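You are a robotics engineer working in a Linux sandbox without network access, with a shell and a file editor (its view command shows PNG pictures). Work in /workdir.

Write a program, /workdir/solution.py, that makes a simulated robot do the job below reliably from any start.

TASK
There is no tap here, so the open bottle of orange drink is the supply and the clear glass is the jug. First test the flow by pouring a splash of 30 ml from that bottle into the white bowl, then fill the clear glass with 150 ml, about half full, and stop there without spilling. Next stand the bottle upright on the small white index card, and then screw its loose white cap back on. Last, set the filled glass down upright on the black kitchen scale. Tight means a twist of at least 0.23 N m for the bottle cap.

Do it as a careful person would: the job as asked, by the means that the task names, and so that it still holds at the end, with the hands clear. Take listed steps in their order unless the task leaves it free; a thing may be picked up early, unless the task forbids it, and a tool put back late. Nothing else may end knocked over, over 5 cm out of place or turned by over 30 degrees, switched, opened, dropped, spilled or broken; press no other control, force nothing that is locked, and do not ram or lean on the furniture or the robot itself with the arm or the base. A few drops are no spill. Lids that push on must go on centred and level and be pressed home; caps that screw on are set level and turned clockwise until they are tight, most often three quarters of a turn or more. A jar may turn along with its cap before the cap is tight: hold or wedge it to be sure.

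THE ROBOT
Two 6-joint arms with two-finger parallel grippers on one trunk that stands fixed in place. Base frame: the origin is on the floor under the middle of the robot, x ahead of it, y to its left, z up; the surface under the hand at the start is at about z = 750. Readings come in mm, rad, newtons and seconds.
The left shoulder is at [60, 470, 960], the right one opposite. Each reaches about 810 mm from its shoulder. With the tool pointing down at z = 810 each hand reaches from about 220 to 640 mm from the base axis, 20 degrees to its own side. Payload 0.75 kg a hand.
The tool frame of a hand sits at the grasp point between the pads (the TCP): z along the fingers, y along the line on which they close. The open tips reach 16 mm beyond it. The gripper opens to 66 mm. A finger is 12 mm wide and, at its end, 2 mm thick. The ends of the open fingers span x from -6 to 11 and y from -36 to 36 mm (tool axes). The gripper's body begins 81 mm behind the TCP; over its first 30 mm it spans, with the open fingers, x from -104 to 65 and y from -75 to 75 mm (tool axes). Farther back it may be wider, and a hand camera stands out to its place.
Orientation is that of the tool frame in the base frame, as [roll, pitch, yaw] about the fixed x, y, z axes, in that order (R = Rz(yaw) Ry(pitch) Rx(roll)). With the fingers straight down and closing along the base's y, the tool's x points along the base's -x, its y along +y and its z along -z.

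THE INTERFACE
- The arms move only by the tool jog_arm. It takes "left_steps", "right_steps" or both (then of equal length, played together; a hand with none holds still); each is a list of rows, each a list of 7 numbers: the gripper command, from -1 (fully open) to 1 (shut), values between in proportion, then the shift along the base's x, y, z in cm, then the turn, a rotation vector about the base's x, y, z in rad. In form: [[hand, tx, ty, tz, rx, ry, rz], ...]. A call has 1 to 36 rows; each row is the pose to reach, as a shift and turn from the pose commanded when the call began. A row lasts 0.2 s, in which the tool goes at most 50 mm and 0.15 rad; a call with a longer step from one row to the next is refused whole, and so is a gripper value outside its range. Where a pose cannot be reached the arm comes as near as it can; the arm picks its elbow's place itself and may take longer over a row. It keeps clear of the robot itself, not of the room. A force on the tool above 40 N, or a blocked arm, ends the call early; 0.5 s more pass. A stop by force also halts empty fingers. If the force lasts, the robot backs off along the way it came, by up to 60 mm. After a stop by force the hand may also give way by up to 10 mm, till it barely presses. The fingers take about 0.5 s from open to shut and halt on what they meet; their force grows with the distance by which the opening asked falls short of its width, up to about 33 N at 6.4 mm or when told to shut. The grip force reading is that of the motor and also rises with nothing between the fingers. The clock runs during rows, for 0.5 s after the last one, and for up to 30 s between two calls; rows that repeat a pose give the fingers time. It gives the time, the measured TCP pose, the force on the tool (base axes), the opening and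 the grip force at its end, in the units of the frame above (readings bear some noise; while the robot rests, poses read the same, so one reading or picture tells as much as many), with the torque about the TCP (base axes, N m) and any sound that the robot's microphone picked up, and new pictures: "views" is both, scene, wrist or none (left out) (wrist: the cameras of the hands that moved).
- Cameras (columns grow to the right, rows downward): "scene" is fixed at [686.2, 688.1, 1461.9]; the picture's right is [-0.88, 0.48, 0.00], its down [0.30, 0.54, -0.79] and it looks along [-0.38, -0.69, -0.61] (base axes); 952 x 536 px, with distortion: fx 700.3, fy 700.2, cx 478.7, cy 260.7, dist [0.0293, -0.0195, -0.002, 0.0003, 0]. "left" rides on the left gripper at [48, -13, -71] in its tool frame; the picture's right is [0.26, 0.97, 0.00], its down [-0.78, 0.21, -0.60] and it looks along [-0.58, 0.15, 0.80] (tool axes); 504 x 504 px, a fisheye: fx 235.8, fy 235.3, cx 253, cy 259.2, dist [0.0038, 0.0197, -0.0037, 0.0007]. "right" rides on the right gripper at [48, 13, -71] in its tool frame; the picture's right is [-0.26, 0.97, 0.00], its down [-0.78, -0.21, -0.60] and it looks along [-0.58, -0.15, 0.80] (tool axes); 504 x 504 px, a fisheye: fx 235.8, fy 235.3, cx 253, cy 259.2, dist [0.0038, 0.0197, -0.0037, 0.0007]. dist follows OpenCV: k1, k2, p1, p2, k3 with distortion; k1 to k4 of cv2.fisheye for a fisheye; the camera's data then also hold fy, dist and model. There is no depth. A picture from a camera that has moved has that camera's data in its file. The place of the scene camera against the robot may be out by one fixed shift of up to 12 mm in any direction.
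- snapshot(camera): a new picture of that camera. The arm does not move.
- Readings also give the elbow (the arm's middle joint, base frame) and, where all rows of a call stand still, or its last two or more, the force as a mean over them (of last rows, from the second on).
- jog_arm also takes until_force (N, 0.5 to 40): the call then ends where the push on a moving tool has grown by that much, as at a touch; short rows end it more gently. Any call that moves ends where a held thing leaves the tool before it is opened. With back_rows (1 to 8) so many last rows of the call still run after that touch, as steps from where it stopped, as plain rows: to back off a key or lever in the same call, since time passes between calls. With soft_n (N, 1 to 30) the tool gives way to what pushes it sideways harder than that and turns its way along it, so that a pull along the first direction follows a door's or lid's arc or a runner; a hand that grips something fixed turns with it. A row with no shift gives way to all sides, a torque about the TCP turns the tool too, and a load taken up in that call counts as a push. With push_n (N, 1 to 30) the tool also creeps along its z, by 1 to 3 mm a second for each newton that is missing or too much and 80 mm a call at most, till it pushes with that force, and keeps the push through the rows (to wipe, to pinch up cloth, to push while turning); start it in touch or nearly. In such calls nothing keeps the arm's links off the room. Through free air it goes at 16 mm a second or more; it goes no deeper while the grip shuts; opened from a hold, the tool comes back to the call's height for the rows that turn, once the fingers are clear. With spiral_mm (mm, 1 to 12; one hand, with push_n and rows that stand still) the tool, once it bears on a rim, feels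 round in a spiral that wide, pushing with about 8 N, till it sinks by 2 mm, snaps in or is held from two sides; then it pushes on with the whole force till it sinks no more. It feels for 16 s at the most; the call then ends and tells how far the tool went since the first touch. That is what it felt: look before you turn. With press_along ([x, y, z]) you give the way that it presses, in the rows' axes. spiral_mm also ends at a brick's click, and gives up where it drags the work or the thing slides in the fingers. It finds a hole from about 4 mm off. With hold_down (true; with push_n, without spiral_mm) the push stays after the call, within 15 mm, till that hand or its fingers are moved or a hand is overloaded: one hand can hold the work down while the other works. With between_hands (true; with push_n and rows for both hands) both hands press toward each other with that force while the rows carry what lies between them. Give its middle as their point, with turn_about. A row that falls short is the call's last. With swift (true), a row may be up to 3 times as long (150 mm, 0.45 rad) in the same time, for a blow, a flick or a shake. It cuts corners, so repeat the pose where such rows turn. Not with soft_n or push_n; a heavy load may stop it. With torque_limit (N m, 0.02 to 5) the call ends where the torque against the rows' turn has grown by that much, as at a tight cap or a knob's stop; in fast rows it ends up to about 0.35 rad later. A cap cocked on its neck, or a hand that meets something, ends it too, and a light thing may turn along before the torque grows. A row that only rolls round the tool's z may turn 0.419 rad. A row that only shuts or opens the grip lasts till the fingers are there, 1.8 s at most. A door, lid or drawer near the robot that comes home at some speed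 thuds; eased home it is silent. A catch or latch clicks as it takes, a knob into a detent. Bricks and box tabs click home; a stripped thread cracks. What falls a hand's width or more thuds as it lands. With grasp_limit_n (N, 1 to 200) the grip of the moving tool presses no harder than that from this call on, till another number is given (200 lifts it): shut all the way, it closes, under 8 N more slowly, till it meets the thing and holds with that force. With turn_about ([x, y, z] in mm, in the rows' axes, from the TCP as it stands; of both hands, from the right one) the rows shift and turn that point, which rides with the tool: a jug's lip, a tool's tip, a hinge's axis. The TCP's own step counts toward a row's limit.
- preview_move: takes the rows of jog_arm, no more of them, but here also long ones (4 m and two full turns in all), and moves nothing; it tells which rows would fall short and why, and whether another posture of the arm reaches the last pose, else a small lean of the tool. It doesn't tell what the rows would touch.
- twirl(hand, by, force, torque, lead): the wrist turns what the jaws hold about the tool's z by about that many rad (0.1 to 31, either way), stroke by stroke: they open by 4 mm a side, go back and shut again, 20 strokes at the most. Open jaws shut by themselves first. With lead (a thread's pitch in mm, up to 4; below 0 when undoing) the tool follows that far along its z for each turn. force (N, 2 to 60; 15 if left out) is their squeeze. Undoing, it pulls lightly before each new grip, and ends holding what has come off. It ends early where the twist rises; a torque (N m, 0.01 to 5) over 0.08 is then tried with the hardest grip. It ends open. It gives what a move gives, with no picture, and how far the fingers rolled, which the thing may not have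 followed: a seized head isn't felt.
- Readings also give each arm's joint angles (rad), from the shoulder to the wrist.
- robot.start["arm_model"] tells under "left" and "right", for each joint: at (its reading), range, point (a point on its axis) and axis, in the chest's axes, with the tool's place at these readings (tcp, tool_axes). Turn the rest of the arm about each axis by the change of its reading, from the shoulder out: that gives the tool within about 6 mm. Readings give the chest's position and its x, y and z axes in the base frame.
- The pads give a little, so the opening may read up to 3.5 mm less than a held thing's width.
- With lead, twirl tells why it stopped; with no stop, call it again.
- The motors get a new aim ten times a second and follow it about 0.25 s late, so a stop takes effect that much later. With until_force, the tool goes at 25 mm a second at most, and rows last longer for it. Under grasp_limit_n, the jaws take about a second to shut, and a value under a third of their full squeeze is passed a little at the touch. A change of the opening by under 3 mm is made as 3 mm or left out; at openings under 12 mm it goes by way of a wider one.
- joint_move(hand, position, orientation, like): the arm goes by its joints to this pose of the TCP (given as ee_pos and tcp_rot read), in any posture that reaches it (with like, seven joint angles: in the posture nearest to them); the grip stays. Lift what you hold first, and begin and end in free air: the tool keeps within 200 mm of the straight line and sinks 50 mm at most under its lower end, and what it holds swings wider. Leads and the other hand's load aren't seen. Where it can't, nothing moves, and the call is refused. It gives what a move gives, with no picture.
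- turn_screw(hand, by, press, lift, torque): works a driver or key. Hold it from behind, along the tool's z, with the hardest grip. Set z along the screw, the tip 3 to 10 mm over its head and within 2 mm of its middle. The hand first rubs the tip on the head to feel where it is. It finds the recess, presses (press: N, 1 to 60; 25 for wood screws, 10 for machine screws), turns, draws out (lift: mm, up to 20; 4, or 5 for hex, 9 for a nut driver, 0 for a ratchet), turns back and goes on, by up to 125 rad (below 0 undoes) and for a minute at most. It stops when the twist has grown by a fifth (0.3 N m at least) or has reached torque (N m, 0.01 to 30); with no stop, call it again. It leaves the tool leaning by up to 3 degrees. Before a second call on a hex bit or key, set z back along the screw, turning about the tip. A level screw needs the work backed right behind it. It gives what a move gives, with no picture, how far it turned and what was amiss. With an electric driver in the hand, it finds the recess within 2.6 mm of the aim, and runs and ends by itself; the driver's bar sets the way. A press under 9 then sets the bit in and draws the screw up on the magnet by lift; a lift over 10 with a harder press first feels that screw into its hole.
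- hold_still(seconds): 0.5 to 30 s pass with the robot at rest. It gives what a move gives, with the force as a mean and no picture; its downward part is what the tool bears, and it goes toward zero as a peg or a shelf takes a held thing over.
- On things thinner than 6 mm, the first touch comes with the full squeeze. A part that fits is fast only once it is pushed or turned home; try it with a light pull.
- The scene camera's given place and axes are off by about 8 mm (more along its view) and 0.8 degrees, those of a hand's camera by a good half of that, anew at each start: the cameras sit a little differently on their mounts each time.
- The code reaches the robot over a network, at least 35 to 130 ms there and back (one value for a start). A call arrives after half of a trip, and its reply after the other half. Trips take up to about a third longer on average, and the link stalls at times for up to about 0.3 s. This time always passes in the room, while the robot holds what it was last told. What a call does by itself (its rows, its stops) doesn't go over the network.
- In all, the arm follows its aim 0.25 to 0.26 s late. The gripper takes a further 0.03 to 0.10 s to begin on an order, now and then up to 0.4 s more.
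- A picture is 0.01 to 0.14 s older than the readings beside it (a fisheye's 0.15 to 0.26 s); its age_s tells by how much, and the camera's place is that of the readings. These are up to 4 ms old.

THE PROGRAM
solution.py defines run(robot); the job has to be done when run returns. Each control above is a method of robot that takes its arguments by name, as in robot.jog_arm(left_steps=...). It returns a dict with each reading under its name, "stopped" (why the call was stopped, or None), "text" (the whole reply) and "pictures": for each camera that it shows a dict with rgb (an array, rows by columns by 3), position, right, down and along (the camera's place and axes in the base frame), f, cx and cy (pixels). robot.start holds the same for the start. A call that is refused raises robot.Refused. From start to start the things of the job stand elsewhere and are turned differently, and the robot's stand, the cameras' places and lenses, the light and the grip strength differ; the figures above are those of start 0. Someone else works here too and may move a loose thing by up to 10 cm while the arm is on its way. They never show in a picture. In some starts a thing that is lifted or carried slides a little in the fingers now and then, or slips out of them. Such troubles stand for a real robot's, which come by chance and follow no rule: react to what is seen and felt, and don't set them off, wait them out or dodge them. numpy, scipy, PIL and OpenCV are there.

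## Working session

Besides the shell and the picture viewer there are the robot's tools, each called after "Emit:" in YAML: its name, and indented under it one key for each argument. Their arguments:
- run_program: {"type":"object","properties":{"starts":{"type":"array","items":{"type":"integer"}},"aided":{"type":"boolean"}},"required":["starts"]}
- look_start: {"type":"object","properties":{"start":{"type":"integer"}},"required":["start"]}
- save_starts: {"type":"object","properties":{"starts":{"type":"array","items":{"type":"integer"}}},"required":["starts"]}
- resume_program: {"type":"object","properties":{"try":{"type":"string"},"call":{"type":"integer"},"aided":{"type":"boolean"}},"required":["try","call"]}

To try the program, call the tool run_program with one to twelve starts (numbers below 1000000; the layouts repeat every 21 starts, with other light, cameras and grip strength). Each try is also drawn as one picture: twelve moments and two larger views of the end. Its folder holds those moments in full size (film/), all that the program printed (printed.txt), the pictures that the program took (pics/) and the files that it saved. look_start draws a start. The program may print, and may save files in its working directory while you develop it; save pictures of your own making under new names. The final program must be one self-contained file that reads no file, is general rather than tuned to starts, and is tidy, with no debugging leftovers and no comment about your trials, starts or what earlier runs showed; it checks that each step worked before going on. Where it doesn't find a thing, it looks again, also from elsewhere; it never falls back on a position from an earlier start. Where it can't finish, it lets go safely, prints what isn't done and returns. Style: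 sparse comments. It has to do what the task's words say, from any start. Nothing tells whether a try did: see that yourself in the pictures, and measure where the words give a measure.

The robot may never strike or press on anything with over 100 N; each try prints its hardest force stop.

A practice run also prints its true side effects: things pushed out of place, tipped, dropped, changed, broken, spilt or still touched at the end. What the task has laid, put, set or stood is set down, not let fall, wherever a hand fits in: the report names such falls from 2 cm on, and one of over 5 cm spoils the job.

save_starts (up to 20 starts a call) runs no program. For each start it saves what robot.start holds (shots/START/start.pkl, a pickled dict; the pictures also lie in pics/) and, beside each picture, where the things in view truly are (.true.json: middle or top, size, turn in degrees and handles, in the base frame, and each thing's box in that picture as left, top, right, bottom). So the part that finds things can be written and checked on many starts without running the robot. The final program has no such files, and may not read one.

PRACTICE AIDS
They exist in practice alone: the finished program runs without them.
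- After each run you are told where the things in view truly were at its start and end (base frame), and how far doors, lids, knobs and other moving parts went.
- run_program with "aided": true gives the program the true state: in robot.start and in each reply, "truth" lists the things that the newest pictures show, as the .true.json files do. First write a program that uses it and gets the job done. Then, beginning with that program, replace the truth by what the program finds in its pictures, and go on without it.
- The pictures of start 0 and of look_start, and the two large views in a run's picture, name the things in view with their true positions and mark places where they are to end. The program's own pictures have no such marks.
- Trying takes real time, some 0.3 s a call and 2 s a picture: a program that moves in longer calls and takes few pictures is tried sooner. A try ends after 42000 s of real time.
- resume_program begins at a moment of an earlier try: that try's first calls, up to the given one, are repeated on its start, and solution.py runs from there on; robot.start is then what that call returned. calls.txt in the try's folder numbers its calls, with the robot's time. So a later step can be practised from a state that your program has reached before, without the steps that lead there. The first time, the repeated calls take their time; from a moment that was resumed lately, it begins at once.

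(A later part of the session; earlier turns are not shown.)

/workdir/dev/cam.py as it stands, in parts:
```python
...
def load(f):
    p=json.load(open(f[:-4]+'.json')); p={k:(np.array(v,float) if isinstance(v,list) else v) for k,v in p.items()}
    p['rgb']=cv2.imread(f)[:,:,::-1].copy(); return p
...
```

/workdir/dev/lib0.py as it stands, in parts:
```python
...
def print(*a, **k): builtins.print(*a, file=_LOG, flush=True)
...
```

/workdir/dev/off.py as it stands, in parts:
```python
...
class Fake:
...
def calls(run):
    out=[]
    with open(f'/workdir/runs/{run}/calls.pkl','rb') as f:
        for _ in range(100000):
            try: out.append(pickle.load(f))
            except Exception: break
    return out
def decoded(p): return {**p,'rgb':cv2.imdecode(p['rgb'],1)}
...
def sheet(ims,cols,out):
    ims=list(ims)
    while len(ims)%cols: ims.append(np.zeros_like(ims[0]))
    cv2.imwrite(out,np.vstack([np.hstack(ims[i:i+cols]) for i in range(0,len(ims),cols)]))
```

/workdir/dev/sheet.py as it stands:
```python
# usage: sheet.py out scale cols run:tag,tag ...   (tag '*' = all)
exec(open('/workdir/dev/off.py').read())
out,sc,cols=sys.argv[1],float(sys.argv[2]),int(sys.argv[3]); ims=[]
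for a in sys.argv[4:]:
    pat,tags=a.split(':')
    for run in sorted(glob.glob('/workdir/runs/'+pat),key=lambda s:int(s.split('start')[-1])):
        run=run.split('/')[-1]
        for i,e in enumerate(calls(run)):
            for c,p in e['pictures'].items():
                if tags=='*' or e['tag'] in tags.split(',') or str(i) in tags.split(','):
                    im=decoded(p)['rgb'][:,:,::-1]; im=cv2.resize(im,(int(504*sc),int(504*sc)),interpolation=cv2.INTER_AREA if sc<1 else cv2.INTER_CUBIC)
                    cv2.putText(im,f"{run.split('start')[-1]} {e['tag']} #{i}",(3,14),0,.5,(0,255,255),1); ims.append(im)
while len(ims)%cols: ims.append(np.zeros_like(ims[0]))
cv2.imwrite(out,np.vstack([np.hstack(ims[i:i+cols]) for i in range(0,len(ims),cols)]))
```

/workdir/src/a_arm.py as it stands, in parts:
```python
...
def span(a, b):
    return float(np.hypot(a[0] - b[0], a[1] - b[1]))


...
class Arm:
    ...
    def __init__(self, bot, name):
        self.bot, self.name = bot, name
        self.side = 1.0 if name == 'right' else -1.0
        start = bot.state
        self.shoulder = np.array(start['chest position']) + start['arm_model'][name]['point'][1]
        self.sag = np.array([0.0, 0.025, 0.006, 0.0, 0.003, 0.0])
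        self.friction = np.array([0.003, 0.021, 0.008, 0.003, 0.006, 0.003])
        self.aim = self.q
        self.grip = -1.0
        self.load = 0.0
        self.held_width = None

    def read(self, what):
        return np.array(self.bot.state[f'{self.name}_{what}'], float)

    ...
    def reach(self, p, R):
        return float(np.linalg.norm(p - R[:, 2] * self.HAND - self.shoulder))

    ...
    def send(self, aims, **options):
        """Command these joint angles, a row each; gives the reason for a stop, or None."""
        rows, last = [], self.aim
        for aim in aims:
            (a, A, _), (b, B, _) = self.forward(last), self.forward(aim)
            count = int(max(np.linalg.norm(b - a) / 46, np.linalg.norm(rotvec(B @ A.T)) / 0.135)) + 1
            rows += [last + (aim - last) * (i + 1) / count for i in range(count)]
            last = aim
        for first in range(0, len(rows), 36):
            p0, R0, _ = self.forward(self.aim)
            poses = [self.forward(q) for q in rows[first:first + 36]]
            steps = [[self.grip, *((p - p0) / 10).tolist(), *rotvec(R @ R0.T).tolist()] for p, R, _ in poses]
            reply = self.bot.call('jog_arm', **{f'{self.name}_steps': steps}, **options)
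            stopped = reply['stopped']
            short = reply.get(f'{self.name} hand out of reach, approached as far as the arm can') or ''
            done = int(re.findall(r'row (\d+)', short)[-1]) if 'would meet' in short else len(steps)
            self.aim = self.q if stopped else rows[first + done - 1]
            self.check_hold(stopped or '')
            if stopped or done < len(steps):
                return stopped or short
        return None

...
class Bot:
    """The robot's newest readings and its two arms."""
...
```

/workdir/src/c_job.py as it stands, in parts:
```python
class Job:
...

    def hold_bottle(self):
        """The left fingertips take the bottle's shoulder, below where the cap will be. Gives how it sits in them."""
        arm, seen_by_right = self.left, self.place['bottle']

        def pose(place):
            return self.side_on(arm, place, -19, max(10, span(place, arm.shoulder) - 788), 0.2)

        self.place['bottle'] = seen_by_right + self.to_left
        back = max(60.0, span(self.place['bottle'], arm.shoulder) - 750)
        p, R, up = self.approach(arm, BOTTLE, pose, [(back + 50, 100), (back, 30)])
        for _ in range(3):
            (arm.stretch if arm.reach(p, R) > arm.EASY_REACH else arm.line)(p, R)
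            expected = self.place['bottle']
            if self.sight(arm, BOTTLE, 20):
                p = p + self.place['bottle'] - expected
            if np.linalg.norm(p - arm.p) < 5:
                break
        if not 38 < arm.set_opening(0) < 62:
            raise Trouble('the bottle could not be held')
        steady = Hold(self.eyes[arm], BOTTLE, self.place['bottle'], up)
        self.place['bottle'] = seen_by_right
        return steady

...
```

```bash
cd /workdir; cat > dev/t24.py <<'E'
exec(open('/workdir/dev/off.py').read())
run,h=sys.argv[1:3]; f=Fake.__new__(Fake); f.start=pickle.load(open(f'/workdir/runs/{run}/start.pkl','rb')); b=Bot(f); a=getattr(b,h); C=calls(run); last=None
for i,e in list(enumerate(C))[int(sys.argv[3]):int(sys.argv[4]) or None]:
    b.state.update(e)
    if e['control']=='snapshot' or i+1>=len(C): continue
    if last is not None and np.abs(a.q-last).max()>0.001: print(i,e['tag'][:8],'r%.0f'%a.reach(a.p,a.R),'dq',(1000*(a.q-last))[:3].round().astype(int),'off',(1000*(a.q-C[i+1]['aim'][h])).round().astype(int),a.read('ft_force').round().astype(int),'S' if e['stopped'] else '')
    last=a.q
E
python3 dev/t24.py 019_start7 right 47 0
```

```text
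49 take_bot r358 dq [   0 -266   -9] off [ 1 35 10 -1  6  3] [ 2  4 -8] 
50 take_bot r451 dq [ 164  299 -411] off [ 7  0 23  6 16  1] [ -7 -16  -1] 
51 take_bot r454 dq [-12 143 -16] off [ 3  4 15 11 -6 -6] [ -7 -16   3] 
53 take_bot r503 dq [ -40  314 -267] off [ 2  4 18  6 -4  3] [-10 -16   5] 
55 take_bot r537 dq [ -61  119 -215] off [-1  9 16 -6  0  8] [-13 -20   6] 
56 take_bot r537 dq [0 0 0] off [-6 42 -4  0 -8  0] [ 9 13 -5] 
57 take_bot r536 dq [ 3 -2  2] off [-7 44 -3  7 -7 -4] [ 8 12 -6] 
58 take_bot r536 dq [2 0 3] off [-6 47  0 -3 -7  5] [12 19 -7] 
60 take_bot r535 dq [-2 -2  9] off [  2  54 -12   5 -11  -9] [12 21 -6] 
61 take_bot r534 dq [-3  0  5] off [  1  61 -14   7  -9  -9] [13 22 -9] 
62 take_bot r532 dq [  0 -10  13] off [ 1 57 -4  3 -9  0] [14 21 -9] 
63 take_bot r534 dq [  0   0 -11] off [ 1 14 13 -3 -4  5] [-11 -19   5] 
64 take_bot r534 dq [ 0  0 -3] off [ 1 14 10  2 -2 -1] [-10 -16   4] 
66 take_bot r546 dq [  0 -19 -86] off [0 0 0 0 0 0] [-3 -5 -2] S
67 stand_bo r546 dq [ 0  0 -2] off [ 0  0 -2  0  0  0] [-4 -6  0] 
68 stand_bo r554 dq [  0 -88 -61] off [  0  43 -13   2   2  -7] [-2 -2 -8] 
69 stand_bo r551 dq [-2 -1 19] off [ -2  -5 -22   2  -7  -6] [4 7 4] 
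70 stand_bo r550 dq [ 2  5 14] off [ -6 -12 -15  -7  -4   2] [4 4 5] 
71 stand_bo r550 dq [0 9 0] off [ -6 -11  -2 -10   4   4] [-11 -18   2] 
72 stand_bo r550 dq [   2 -102    0] off [-4 35 -4 -7  1  4] [ 2  4 -7] 
73 stand_bo r373 dq [ -14 -635  946] off [  2  12 -18  -3  -2  -9] [ 9 14 -1] 
74 stand_bo r369 dq [  2 218  16] off [  4 -34  -6   6   0 -19] [2 4 5] 
76 take_bot r372 dq [   0 -204   -9] off [  4  10 -10   8   3 -18] [-1  2 -9] 
77 take_bot r464 dq [ 144  314 -426] off [ -1 -15  -4   6   5  -8] [ -7 -17  -1] 
78 take_bot r465 dq [-3 89 -6] off [  4 -16  -7   8   4 -15] [ -5 -12   1] 
80 take_bot r496 dq [ -77  299 -166] off [ -1 -20  16  -9  -6   8] [ -9 -16   7] 
81 take_bot r500 dq [  4   5 -23] off [ -4 -17  12  -8  -1   7] [ -7 -17   5] 
83 take_bot r535 dq [ -49  117 -223] off [  3 -17  13  -9   9   9] [-14 -20   4] 
85 take_bot r533 dq [-9  2 17] off [ 3 26 -5 -9 -4  5] [13 21 -7] 
86 take_bot r532 dq [-2 -4  4] off [  1  30  -2 -16  -1  11] [12 22 -9] 
87 take_bot r532 dq [ 0 -9 -2] off [-4 26 14 -9  2 10] [ 4  7 -8] 
88 take_bot r533 dq [ 0  0 -2] off [-4 26 12 -7  2  5] [ 2  3 -3] 
90 take_bot r546 dq [  2 -14 -96] off [0 0 0 0 0 0] [-3 -3 -1] S
92 stand_bo r554 dq [  0 -55 -66] off [  0  46 -19   8  -2 -19] [-2 -3 -9] 
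93 stand_bo r553 dq [  0 -16  12] off [  0  45 -34  10  -8 -21] [16 25 -4] 
94 stand_bo r550 dq [ 0 -5 21] off [  0  43 -30   1  -4  -8] [15 24 -4] 
95 stand_bo r551 dq [  0 -98  -4] off [  0  44 -21  13  -8 -16] [-2 -2 -8] 
96 stand_bo r370 dq [ -12 -649  967] off [  2   8 -19   7  -7 -22] [10 14 -2] 
97 stand_bo r369 dq [ -2 230   2] off [  0 -23  -3  -1  -1 -12] [-2 -4  4] 
99 take_bot r370 dq [   0 -204   -2] off [  0  12  -8   8   4 -24] [ -1   0 -10] 
100 take_bot r466 dq [ 147  305 -441] off [ -6 -20   0   2  -4 -11] [ -7 -17  -1] 
101 take_bot r467 dq [  8 103  -5] off [  0 -19   0   5  -1 -14] [ -3 -12   2] 
103 take_bot r502 dq [ -76  306 -194] off [  2 -23  16   2  -5  -2] [ -8 -17   6] 
104 take_bot r504 dq [  0   3 -12] off [  2 -22  18  -5  -6   8] [ -9 -18   4] 
106 take_bot r538 dq [ -55  121 -222] off [  1 -24  33 -12   9  20] [-13 -20   4] 
107 take_bot r541 dq [  2   3 -21] off [ -2 -22  25  -9   8  11] [-12 -21   5] 
109 take_bot r537 dq [-5  0 30] off [ 1 22 -2  0 -3 -1] [11 19 -7] 
110 take_bot r540 dq [ -2   0 -20] off [-1 30 10 -7 -3  6] [-2 -5 -6] 
111 take_bot r537 dq [ 0 -5 18] off [-4 33 -6 -9  1  9] [14 22 -9] 
112 take_bot r538 dq [ 2 -4 -7] off [-3 32  8 -6  5 -3] [-2 -4 -7] 
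113 take_bot r539 dq [ 0 -3 -2] off [-3 29  6  1  0  2] [ 2  5 -1] 
115 take_bot r562 dq [   3    3 -187] off [  0  49  -2  17  -2 -13] [ -1  -1 -10] 
117 hoist_bo r563 dq [158  -3 -12] off [ -1  41   1  -5  -3 -10] [ 12  28 -11] 
118 hoist_bo r567 dq [  0 -37 -33] off [ -1  57 -20  -5   5 -23] [  7  19 -11] 
```

```bash
cd /workdir; ls runs/010_start2 runs/010_start2/pics | head -70 | tr '\n' ' '; cat runs/010_start2/printed.txt | cut -c1-160 | tail -50; python3 dev/sheet.py tmp/a.png 0.75 4 '014_start[25]:bowl1,bowl2,glass1,glass2'
```

```text
runs/010_start2: calls.txt film film.png fl.pkl log.pkl pics printed.txt solution.py  runs/010_start2/pics: 051_left.json 051_left.png 052_right.json 052_right.png 054_left.json 054_left.png 055_right.json 055_right.png 057_left.json 057_left.png 058_right.json 058_right.png 060_left.json 060_left.png 061_right.json 061_right.png 064_left.json 064_left.png 065_right.json 065_right.png 067_left.json 067_left.png 068_right.json 068_right.png 070_left.json 070_left.png 071_right.json 071_right.png 073_left.json 073_left.png 074_right.json 074_right.png 077_left.json 077_left.png 078_right.json 078_right.png 080_left.json 080_left.png 081_right.json 081_right.png 082_scene.json 082_scene.png 084_left.json 084_left.png 085_right.json 085_right.png  t 55.7 r [318.1, 82.2, 960.6] err [-0.5 -0.3  0.6] [ 0.1 -0.2  0.1] 1 F [-15.4, -31.9, -8.3] T [0.39, -0.08, 0.02] g 66.0 0.0
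78.0 t 58.9 l [328.5, 367.1, 915.2] err [1.9 0.5 0.2] [ 0.  -0.6  0. ] 1 F [5.8, -0.3, 1.4] T [-0.41, -0.39, -0.01] g 34.6 32.6
   truth {'centre': [232.0, 359.0, 890.0], 'yaw': 48.0, 'tilt': 77, 'foot_top_z': [825.0, 954.0]}
79.0 t 60.2 l [326.9, 367.3, 914.8] err [ 0.3  0.7 -0.2] [-0.2  0.   0.1] 0 F [4.9, 2.0, -1.7] T [0.26, -0.66, 0.21] g 34.6 33.1
   truth {'centre': [230.0, 359.0, 892.0], 'yaw': 52.0, 'tilt': 79, 'foot_top_z': [830.0, 954.0]}
80.0 t 61.5 l [325.5, 365.7, 914.8] err [-1.1 -0.9 -0.2] [ 0.1  0.1 -0.2] 0 F [4.3, 1.3, -2.9] T [0.09, -0.7, 0.2] g 34.6 32.6
   truth {'centre': [228.0, 358.0, 893.0], 'yaw': 55.0, 'tilt': 80, 'foot_top_z': [833.0, 953.0]}
81.0 t 62.9 l [326.4, 368.3, 914.6] err [-0.2  1.7 -0.4] [ 0.3 -0.2  0.3] 0 F [-10.0, -4.2, 0.5] T [0.53, -0.64, 0.09] g 34.6 33.2
   truth {'centre': [229.0, 359.0, 895.0], 'yaw': 57.0, 'tilt': 80, 'foot_top_z': [835.0, 954.0]}
82.0 t 64.2 l [326.9, 366.5, 914.7] err [ 0.3 -0.1 -0.3] [ 0.  -0.   0.2] 0 F [-11.1, -2.4, 0.5] T [0.51, -0.65, 0.05] g 34.6 33.4
   truth {'centre': [229.0, 358.0, 897.0], 'yaw': 60.0, 'tilt': 82, 'foot_top_z': [840.0, 954.0]}
83.0 t 65.5 l [327.1, 365.6, 915.0] err [ 0.5 -1.   0. ] [-0.3  0.2  0.1] 0 F [-11.6, -1.7, 1.7] T [0.55, -0.64, 0.04] g 34.6 33.2
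   truth {'centre': [229.0, 357.0, 899.0], 'yaw': 64.0, 'tilt': 83, 'foot_top_z': [844.0, 954.0]}
84.0 t 66.9 l [326.4, 366.3, 914.8] err [-0.2 -0.3 -0.2] [ 0.1  0.3 -0.1] 0 F [-8.4, -4.4, 0.2] T [0.21, -0.57, 0.2] g 34.6 32.9
   truth {'centre': [228.0, 358.0, 900.0], 'yaw': 68.0, 'tilt': 84, 'foot_top_z': [847.0, 954.0]}
85.0 t 68.2 l [327.2, 366.1, 915.8] err [ 0.6 -0.5  0.8] [-0.1 -0.1  0.1] 0 F [-9.1, -2.7, 1.0] T [0.53, -0.58, 0.05] g 34.6 33.1
   truth {'centre': [229.0, 357.0, 902.0], 'yaw': 70.0, 'tilt': 84, 'foot_top_z': [850.0, 955.0]}
86.0 t 69.8 l [327.0, 366.3, 916.1] err [ 0.4 -0.3  1.1] [-0.1  0.2 -0. ] 0 F [-7.3, -3.6, 1.4] T [0.42, -0.62, 0.31] g 34.4 32.9
   truth {'centre': [229.0, 358.0, 905.0], 'yaw': 75.0, 'tilt': 86, 'foot_top_z': [855.0, 955.0]}
87.0 t 71.1 l [326.6, 367.4, 915.3] err [0.  0.8 0.3] [-0.   0.1 -0.1] 0 F [-5.8, -4.2, 1.7] T [0.45, -0.54, 0.32] g 34.4 32.9
   truth {'centre': [228.0, 359.0, 906.0], 'yaw': 79.0, 'tilt': 87, 'foot_top_z': [857.0, 954.0]}
```

View /workdir/tmp/a.png

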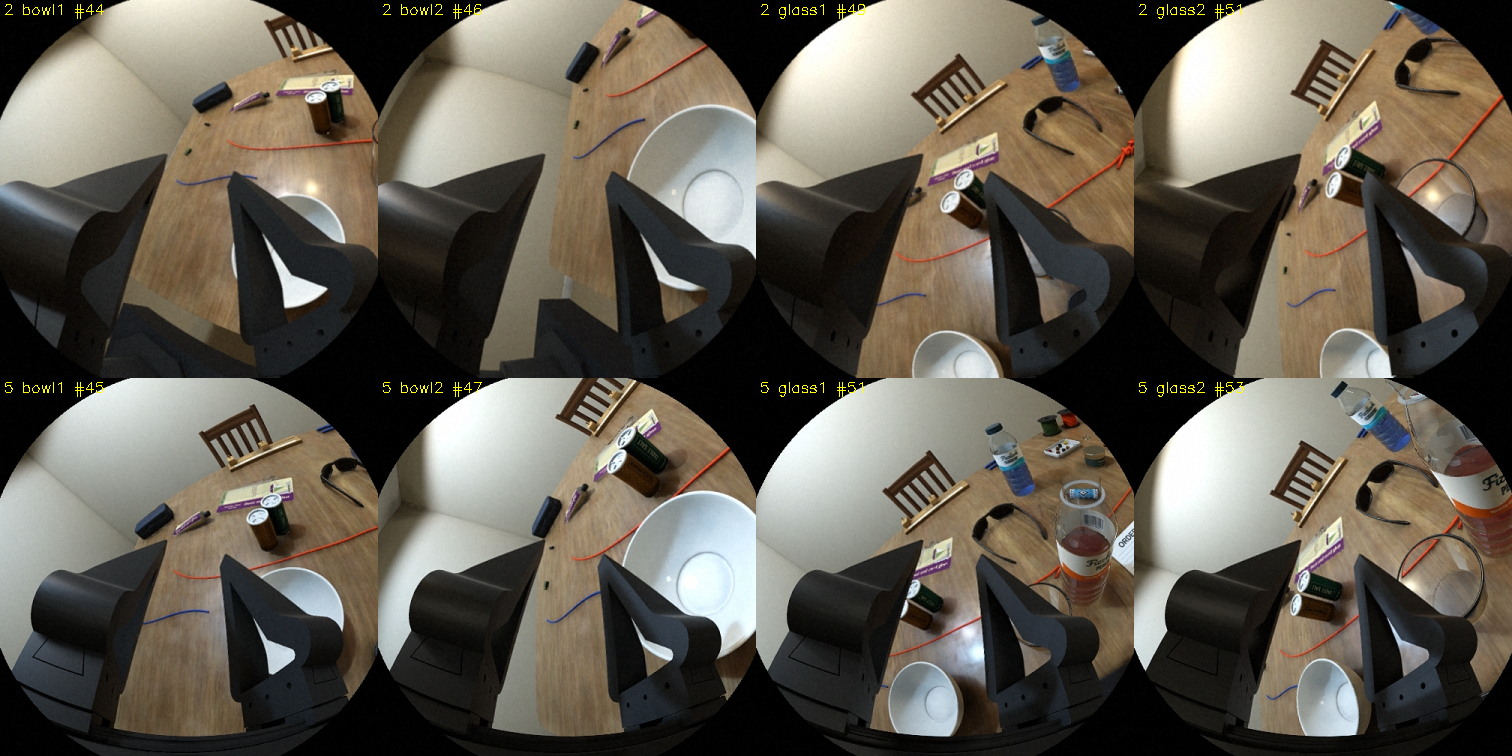

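```bash
cd /workdir; python3 - <<'E'
import cv2,numpy as np
d='runs/010_start2/pics/'
ids=[57,60,64,67,70,73,77,80,84]
top=[];
for i in ids[1:]:
    a=cv2.imread(d+f'{i:03d}_left.png'); b=cv2.imread(d+f'{i+1:03d}_right.png')
    top.append(np.vstack([cv2.resize(a,(378,378),interpolation=cv2.INTER_AREA),cv2.resize(b,(378,378),interpolation=cv2.INTER_AREA)]))
cv2.imwrite('tmp/a.png',np.hstack([top[i] for i in (1,3,5,7)]))
E
```

```text
(no output)
```

View /workdir/tmp/a.png

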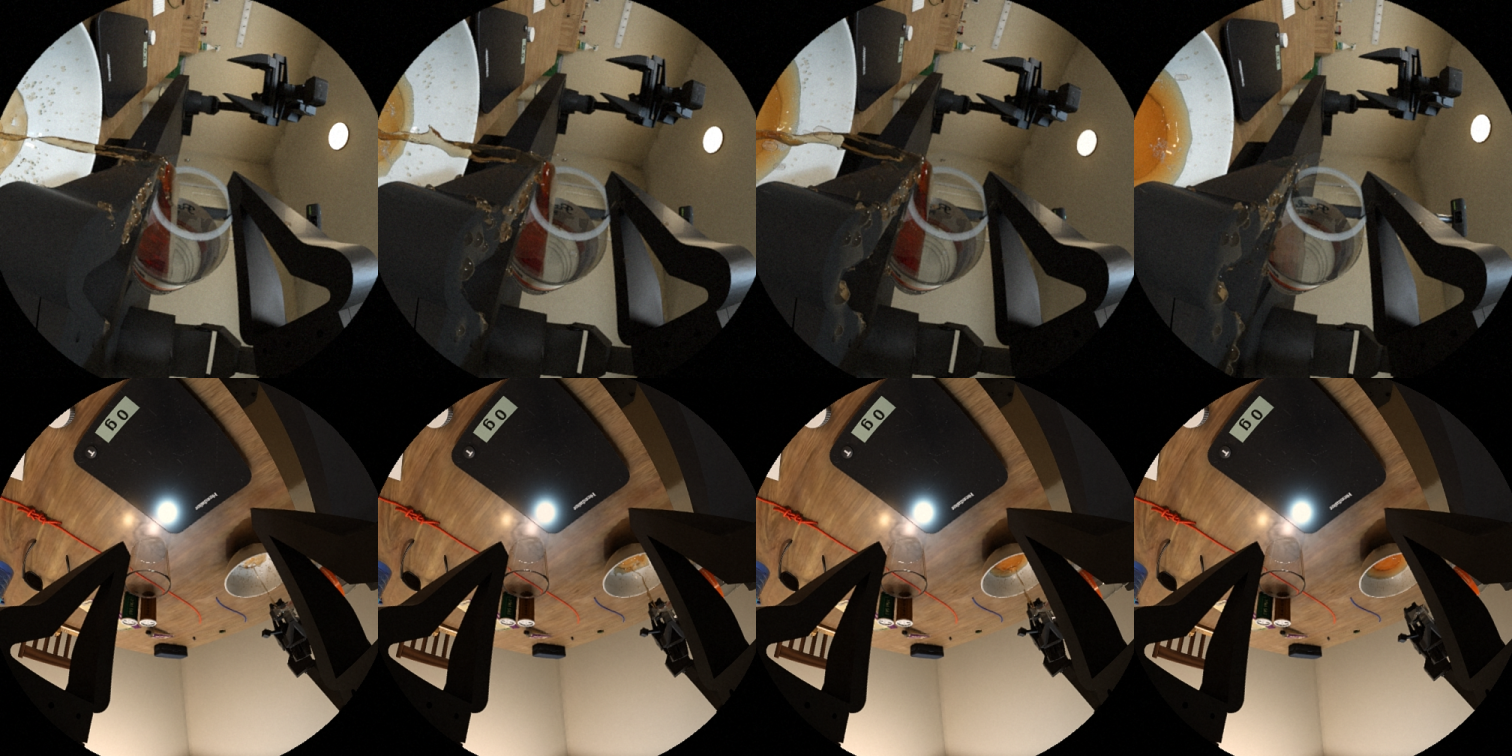

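```bash
cd /workdir; cat dev/fake.py; cat dev/build.py; python3 - <<'E'
exec(open('/workdir/dev/off.py').read())
C=calls('019_start22')
for e in C[130:137]: print(e['control'],e['t'],{k:v.get('age_s') for k,v in e['pictures'].items()}, [k for k in e if 'sound' in k])
print(C[134].keys()); print(C[134]['pictures']['left'].keys()); print(C[134]['truth']['tumbler'],C[134]['truth']['cereal bowl'])
E
```

```text
# perfect stand-in (kinematics + fake vision) for offline checks; run from tmp/
exec(open('/workdir/solution.py').read())
import json,glob,sys
def things(n):
    out={}
    for m in (n,(n+21)%42):
      for f in glob.glob(f'/workdir/shots/{m}/pics/*.true.json'):
        for t in json.load(open(f))['things']:
            if t['centre'][0]<720: out.setdefault(t['name'],t)
    return out
HALF=dict(bottle=85,cap=7.5,card=1,bowl=34,glass=46,scale=9)
class Fake:
    Refused=KeyError
    def __init__(s,n):
        s.start=pickle.load(open(f'/workdir/shots/{n}/start.pkl','rb')); T=things(n); b=Bot(s); s.arms=dict(left=b.left,right=b.right)
        s.top={k:np.array(T[v]['centre'],float)+UP*HALF[k] for k,v in NAMES.items()}; s.yaw={k:np.radians(T[v]['yaw']) for k,v in NAMES.items()}; s.ax={k:UP for k in NAMES}
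        s.q={h:a.q for h,a in s.arms.items()}; s.cmd={h:a.forward(a.q)[:2] for h,a in s.arms.items()}; s.t=0; s.w=dict(left=66.,right=66.); s.att={}; s.turn=0; s.worst={}; s.start['truth']=s.rep()['truth']; s.said=set()
    def rep(s,stop=None):
        r={'t':s.t,'stopped':stop,'text':'','truth':[dict(name=v,centre=(s.top[k]-s.ax[k]*HALF[k]).tolist(),yaw=np.degrees(s.yaw[k]),tilt=0) for k,v in NAMES.items()]}
        for h,q in s.q.items(): r.update({f'{h}_joint angles':np.insert(q,2,0),f'{h}_grip_width':s.w[h]})
        return r
    def say(s,*a):
        if a[:3] not in s.said: s.said.add(a[:3]); print('  !!',*a)
    def to(s,h,p,R):
        a=s.arms[h]; q=a.inverse(p,R)+[0,.025,.006,0,.003,0]; q=q+a.yielding(q,a.load); p,R,_=a.forward(q)
        if h in s.att:
            k,pt,ax=s.att[h]; c=p+R@pt
            floor={'bottle':937,'glass':842+18*(span(c,s.top['scale'])<80),'cap':s.top['bottle'][2]+24.5 if span(c,s.top['bottle'])<20 else 765}[k]
            if c[2]<floor and (R@ax)[2]>.9: q=a.inverse(p+UP*(floor-c[2]),R); p,R,_=a.forward(q)
            s.top[k],s.ax[k]=p+R@pt,R@ax
            if k=='bottle':
                for o,r,z in (('glass',40,842),('bowl',75,818),('scale',120,768)):
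                    for d in range(0,190,20):
                        c=s.top[k]-s.ax[k]*d; rr=18 if d<10 else 36; e=s.ax[k][2]
                        if span(c,s.top[o])<r+rr and c[2]-rr*np.sqrt(max(1-e*e,0))-7*e<z+3 and (o!='scale' or TAG[0] not in ('put_back','take_bottle','onto_card')): s.say(TAG[0],'bottle near',o,c.round())
        if np.abs(q-s.q[h]).max()>.6 or np.any(q<a.LOW-.05) or np.any(q>a.HIGH+.05) or a.reach(p,R)>576: s.say(TAG[0],h,'range',q.round(2),np.abs(q-s.q[h]).max().round(2),round(a.reach(p,R)))
        s.q[h]=q; held=s.att.get(h,[0])[0]
        gaps=[a.room(p,R,s.top[k],r,z) for k,r,z in (('bottle',36,905),('glass',40,842),('bowl',75,818)) if k!=held and not (k=='glass' and 'glass' in TAG[0] or k=='glass' and TAG[0]=='onto_scale' or k=='bottle' and h=='left' and span(p,s.top[k])<70)]
        o=s.arms['left' if h=='right' else 'right']; po,Ro,_=o.forward(s.q[o.name]); gaps.append((np.linalg.norm((p+a.BALLS@R.T)[:,None]-(po+a.BALLS@Ro.T),axis=2)-a.RADII[:,None]-a.RADII).min())
        s.worst[TAG[0]]=min(s.worst.get(TAG[0],999),*gaps)
    def grip(s,h,g):
        p,R,_=s.arms[h].forward(s.q[h]); w=33*(1-g)
        for k,width,near in (('cap',40,np.linalg.norm(s.top['cap']-p)<20),('bottle',34.8,np.linalg.norm(s.top['bottle']-p)<14),('cone',52,np.linalg.norm(s.top['bottle']-p)<45 and h=='left'),('glass',2,abs(span(s.top['glass'],p)-38)<10 and p[2]<s.top['glass'][2])):
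            if h in s.att: k=s.att[h][0]; width=s.w[h]; near=True
            if near and w<width:
                s.w[h]=width
                if h not in s.att and k!='cone': s.att[h]=k,R.T@(s.top[k]-p),R.T@s.ax[k]
                return
        s.w[h]=w; s.att.pop(h,None)
    def joint_move(s,hand,position,orientation,like): s.cmd[hand]=np.array(position),Rotation.from_euler('xyz',orientation).as_matrix(); s.to(hand,*s.cmd[hand]); return s.rep()
    def jog_arm(s,**a):
        for h in s.q:
            p0,R0=s.cmd[h]
            for r in a.get(h+'_steps',[]):
                s.grip(h,r[0]); last=s.cmd[h][1]; s.cmd[h]=p0+10*np.array(r[1:4]),rot(r[4:])@R0; s.to(h,*s.cmd[h]); s.t+=.2
                if 'torque_limit' in a:
                    s.turn-=rotvec(s.cmd[h][1]@last.T)[2]
                    if s.turn>4.5: s.cmd[h]=s.arms[h].forward(s.q[h])[:2]; return s.rep('torque')
        s.t+=.5; return s.rep()
    def snapshot(s,camera): return s.rep()
    def hold_still(s,seconds): s.t+=seconds; return s.rep()
class FV:
    def hide(s,*a): return s
    def find(s,shape,*a): k='bottle' if shape.name=='neck' else shape.name; return Seen(F.top[k].copy(),F.ax[k].copy(),F.yaw[k],.95,F.top[k].copy())
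    refine=polish=held=find
    def cap_height(s,*a): return F.top['cap'][2]-F.top['bottle'][2],2
Eye.look=lambda s:FV()
import os
if os.path.exists('/workdir/dev/fakepour.py'): exec(open('/workdir/dev/fakepour.py').read())
for n in map(int,sys.argv[1:]):
    F=Fake(n); TRUTH.clear(); _truth(F.start)
    try: go(F)
    except Exception: print(traceback.format_exc()[-700:])
    print(n,round(F.t),{k:round(v) for k,v in F.worst.items() if v<14})
import sys,glob
parts=sorted(glob.glob('/workdir/src/*.py'))
s='\n\n'.join(open(f).read() for f in parts)
if len(sys.argv)>1: s+=open('/workdir/dev/harness.py').read()+''.join(open(f).read() for f in sys.argv[1:])
compile(s,'solution.py','exec'); open('/workdir/solution.py','w').write(s); print(len(s.split('\n')),'lines')
jog_arm 206.0 {} []
jog_arm 207.4 {} []
jog_arm 208.4 {} []
jog_arm 209.4 {} []
snapshot 209.4 {'left': 0.217} []
snapshot 209.4 {'left': 0.205} []
snapshot 209.4 {'scene': 0.034} []
dict_keys(['stopped', 't', 'left_ee_pos', 'left_tcp_rot', 'left_ft_force', 'left_wrist_torque', 'left_grip_width', 'left_grip_force', 'left_joint angles', 'left_elbow', 'right_ee_pos', 'right_tcp_rot', 'right_ft_force', 'right_wrist_torque', 'right_grip_width', 'right_grip_force', 'right_joint angles', 'right_elbow', 'chest position', 'chest axes', "right joints allow a turn about the tool's z of", "left joints allow a turn about the tool's z of", 'taken', 'left_mean force', 'right_mean force', 'control', 'wall', 'tag', 'truth', 'aim', 'args', 'pictures'])
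dict_keys(['position', 'right', 'down', 'along', 'f', 'cx', 'cy', 'fy', 'dist', 'model', 'age_s', 'rgb'])
{'name': 'tumbler', 'centre': [512.0, 10.0, 796.0], 'size': [80.0, 78.0, 92.0], 'yaw': -7.0, 'tilt': 0, 'foot_top_z': [750.0, 842.0]} {'name': 'cereal bowl', 'centre': [391.0, 302.0, 784.0], 'size': [150.0, 148.0, 68.0], 'yaw': -125.0, 'tilt': 0, 'foot_top_z': [750.0, 818.0]}
```

```bash
cd /workdir; python3 - <<'E'
exec(open('/workdir/dev/off.py').read())
C=calls('019_start22')
for e in C[130:139]: print(e['control'],e['t'],e.get('taken'))
E
sed -n 130,140p runs/019_start22/calls.txt | cut -c1-200; python3 - <<'E'
exec(open('/workdir/dev/off.py').read())
C=calls('019_start25'); ims=[]
for i,e in enumerate(C):
    if e['tag'] in('weigh_glass','take_glass','onto_scale') and e['pictures']: ims.append(decoded(e['pictures']['left'])['rgb'][:,:,::-1])
sheet(ims[-3:],3,'/workdir/tmp/a.png')
E
```

```text
jog_arm 206.0 
jog_arm 207.4 
jog_arm 208.4 
jog_arm 209.4 
snapshot 209.4 
snapshot 209.4 
snapshot 209.4 
jog_arm 211.6 
jog_arm 212.8 
130 205.0 s jog_arm
131 206.0 s jog_arm
132 207.4 s jog_arm
133 208.4 s jog_arm
134 209.4 s jog_arm
135 209.5 s snapshot
136 209.7 s snapshot
137 210.0 s snapshot
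138 211.6 s jog_arm
139 212.8 s jog_arm
140 217.2 s jog_arm
```

View /workdir/tmp/a.png

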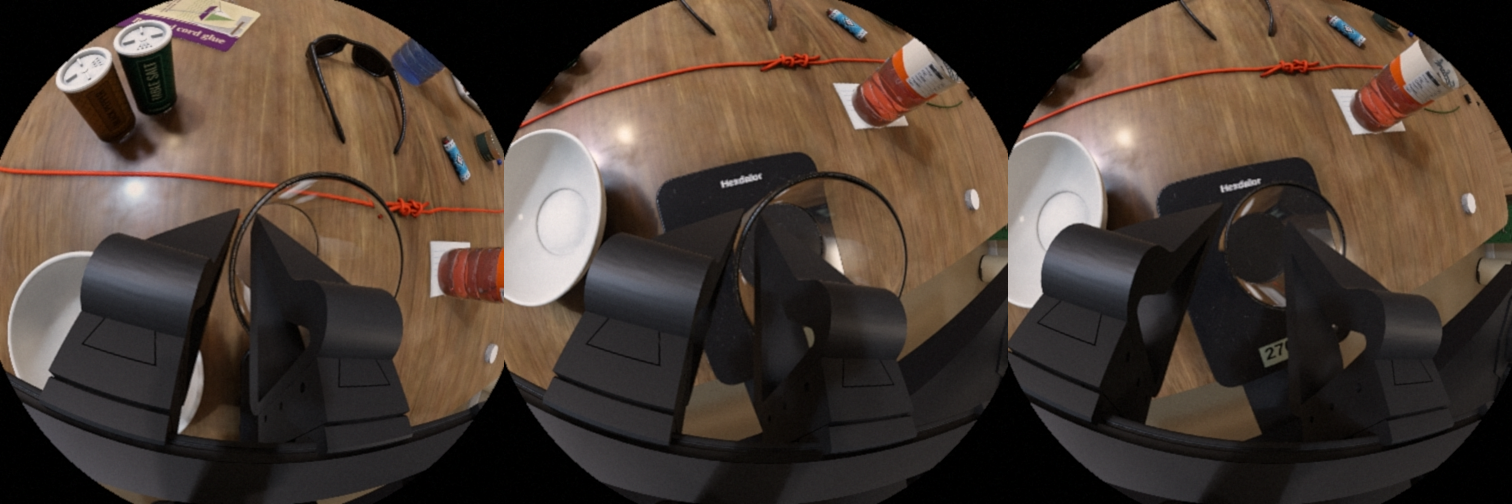

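```bash
cd /workdir; python3 - <<'E'
exec(open('/workdir/dev/off.py').read())
run='019_start25';h='left'; f=Fake.__new__(Fake); f.start=pickle.load(open(f'/workdir/runs/{run}/start.pkl','rb')); b=Bot(f); a=b.left; C=calls(run)
print(f.start['arm_model']['left']['range'])
for i,e in enumerate(C):
    b.state.update(e)
    if e['tag']=='hold_bottle' and e['control']!='snapshot': print(i,a.p,'L %.0f r %.0f'%(span(a.p,a.shoulder),a.reach(a.p,a.R)),(1000*a.q).round(),(1000*(a.q-C[i+1]['aim'][h])).round(),a.read('ft_force'),[k[:30] for k in e if 'out of reach' in k])
E
```

```text
[[-3.05433, 3.05433], [-1.81514, 1.22173], [0.0, 0.0], [0.03491, 3.10669], [-3.05433, 3.05433], [-1.8326, 2.19911], [-3.05433, 3.05433]]
105 [ 488.7    -6.12 1123.8 ] L 641 r 477 [  948.   380.  1527. -2335.   511.  -412.] [-2.  7. -5.  9. -3.  2.] [-0.6  0.4  2.8] []
106 [ 410.51  -75.58 1079.89] L 649 r 471 [ 1054.   412.  1557. -2628.   367.  -473.] [-2.  6. -3.  8. -1. -8.] [1.3 0.  4. ] []
107 [ 419.16  -85.97 1025.07] L 662 r 471 [ 1049.   536.  1557. -2766.   487.  -325.] [  0.   4.  17.  -3. -11.   1.] [-9.6 15.4  3.2] []
109 [ 439.7  -127.9   953.99] L 708 r 511 [ 1058.   815.  1330. -2789.   576.  -380.] [-3.  4. 19. -1. -7.  6.] [-8.8 18.2  5.9] []
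111 [ 473.45 -164.88 1127.46] L 758 r 587 [ 1037.   822.   700. -1091.   187. -2145.] [  2.  46.  20. -12.  -9.  13.] [-0.6  2.7 -4.6] []
112 [ 473.36 -164.46 1133.44] L 757 r 588 [ 1037.   822.   679.  -993.   199. -2243.] [  3.  46.  22. -16.  -8.  18.] [ 0.8  3.3 -4.8] []
113 [ 489.12 -188.17  935.26] L 786 r 589 [ 1035.  1164.   677. -2503.   281.  -703.] [  2.  11.  -0.   5. -12.  -4.] [-5.1  5.2  5.8] []
114 [ 488.81 -187.61  919.89] L 785 r 589 [ 1035.  1190.   677. -2552.   302.  -653.] [  2.  11.  -0.   4. -12.  -4.] [-3.4  2.7  6.7] []
115 [ 490.39 -186.97  924.55] L 786 r 589 [ 1035.  1190.   672. -2548.   316.  -656.] [  2.  51.  18.  16.  -0. -13.] [-3.4  2.8 -4. ] []
117 [ 494.37 -186.04  933.98] L 787 r 589 [ 1025.  1175.   665. -2553.   281.  -672.] [ 3. 60. 12. 12.  4. -4.] [ 0.  -3.  -8.2] []
118 [ 493.32 -181.88  919.33] L 783 r 586 [ 1021.  1173.   714. -2646.   309.  -559.] [  1.  22.  -1. -13.  -6.  12.] [ 10.1 -12.1  -0.9] []
119 [ 492.76 -182.54  930.63] L 783 r 586 [ 1025.  1159.   714. -2615.   316.  -585.] [-2. 54. 17. -9. -2. 10.] [ 2.1 -2.5 -7.6] []
121 [ 493.57 -182.52  934.23] L 784 r 586 [ 1025.  1157.   709. -2602.   316.  -597.] [-2. 52. 12.  4. -2. -2.] [-1.8  1.8 -4.8] []
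```

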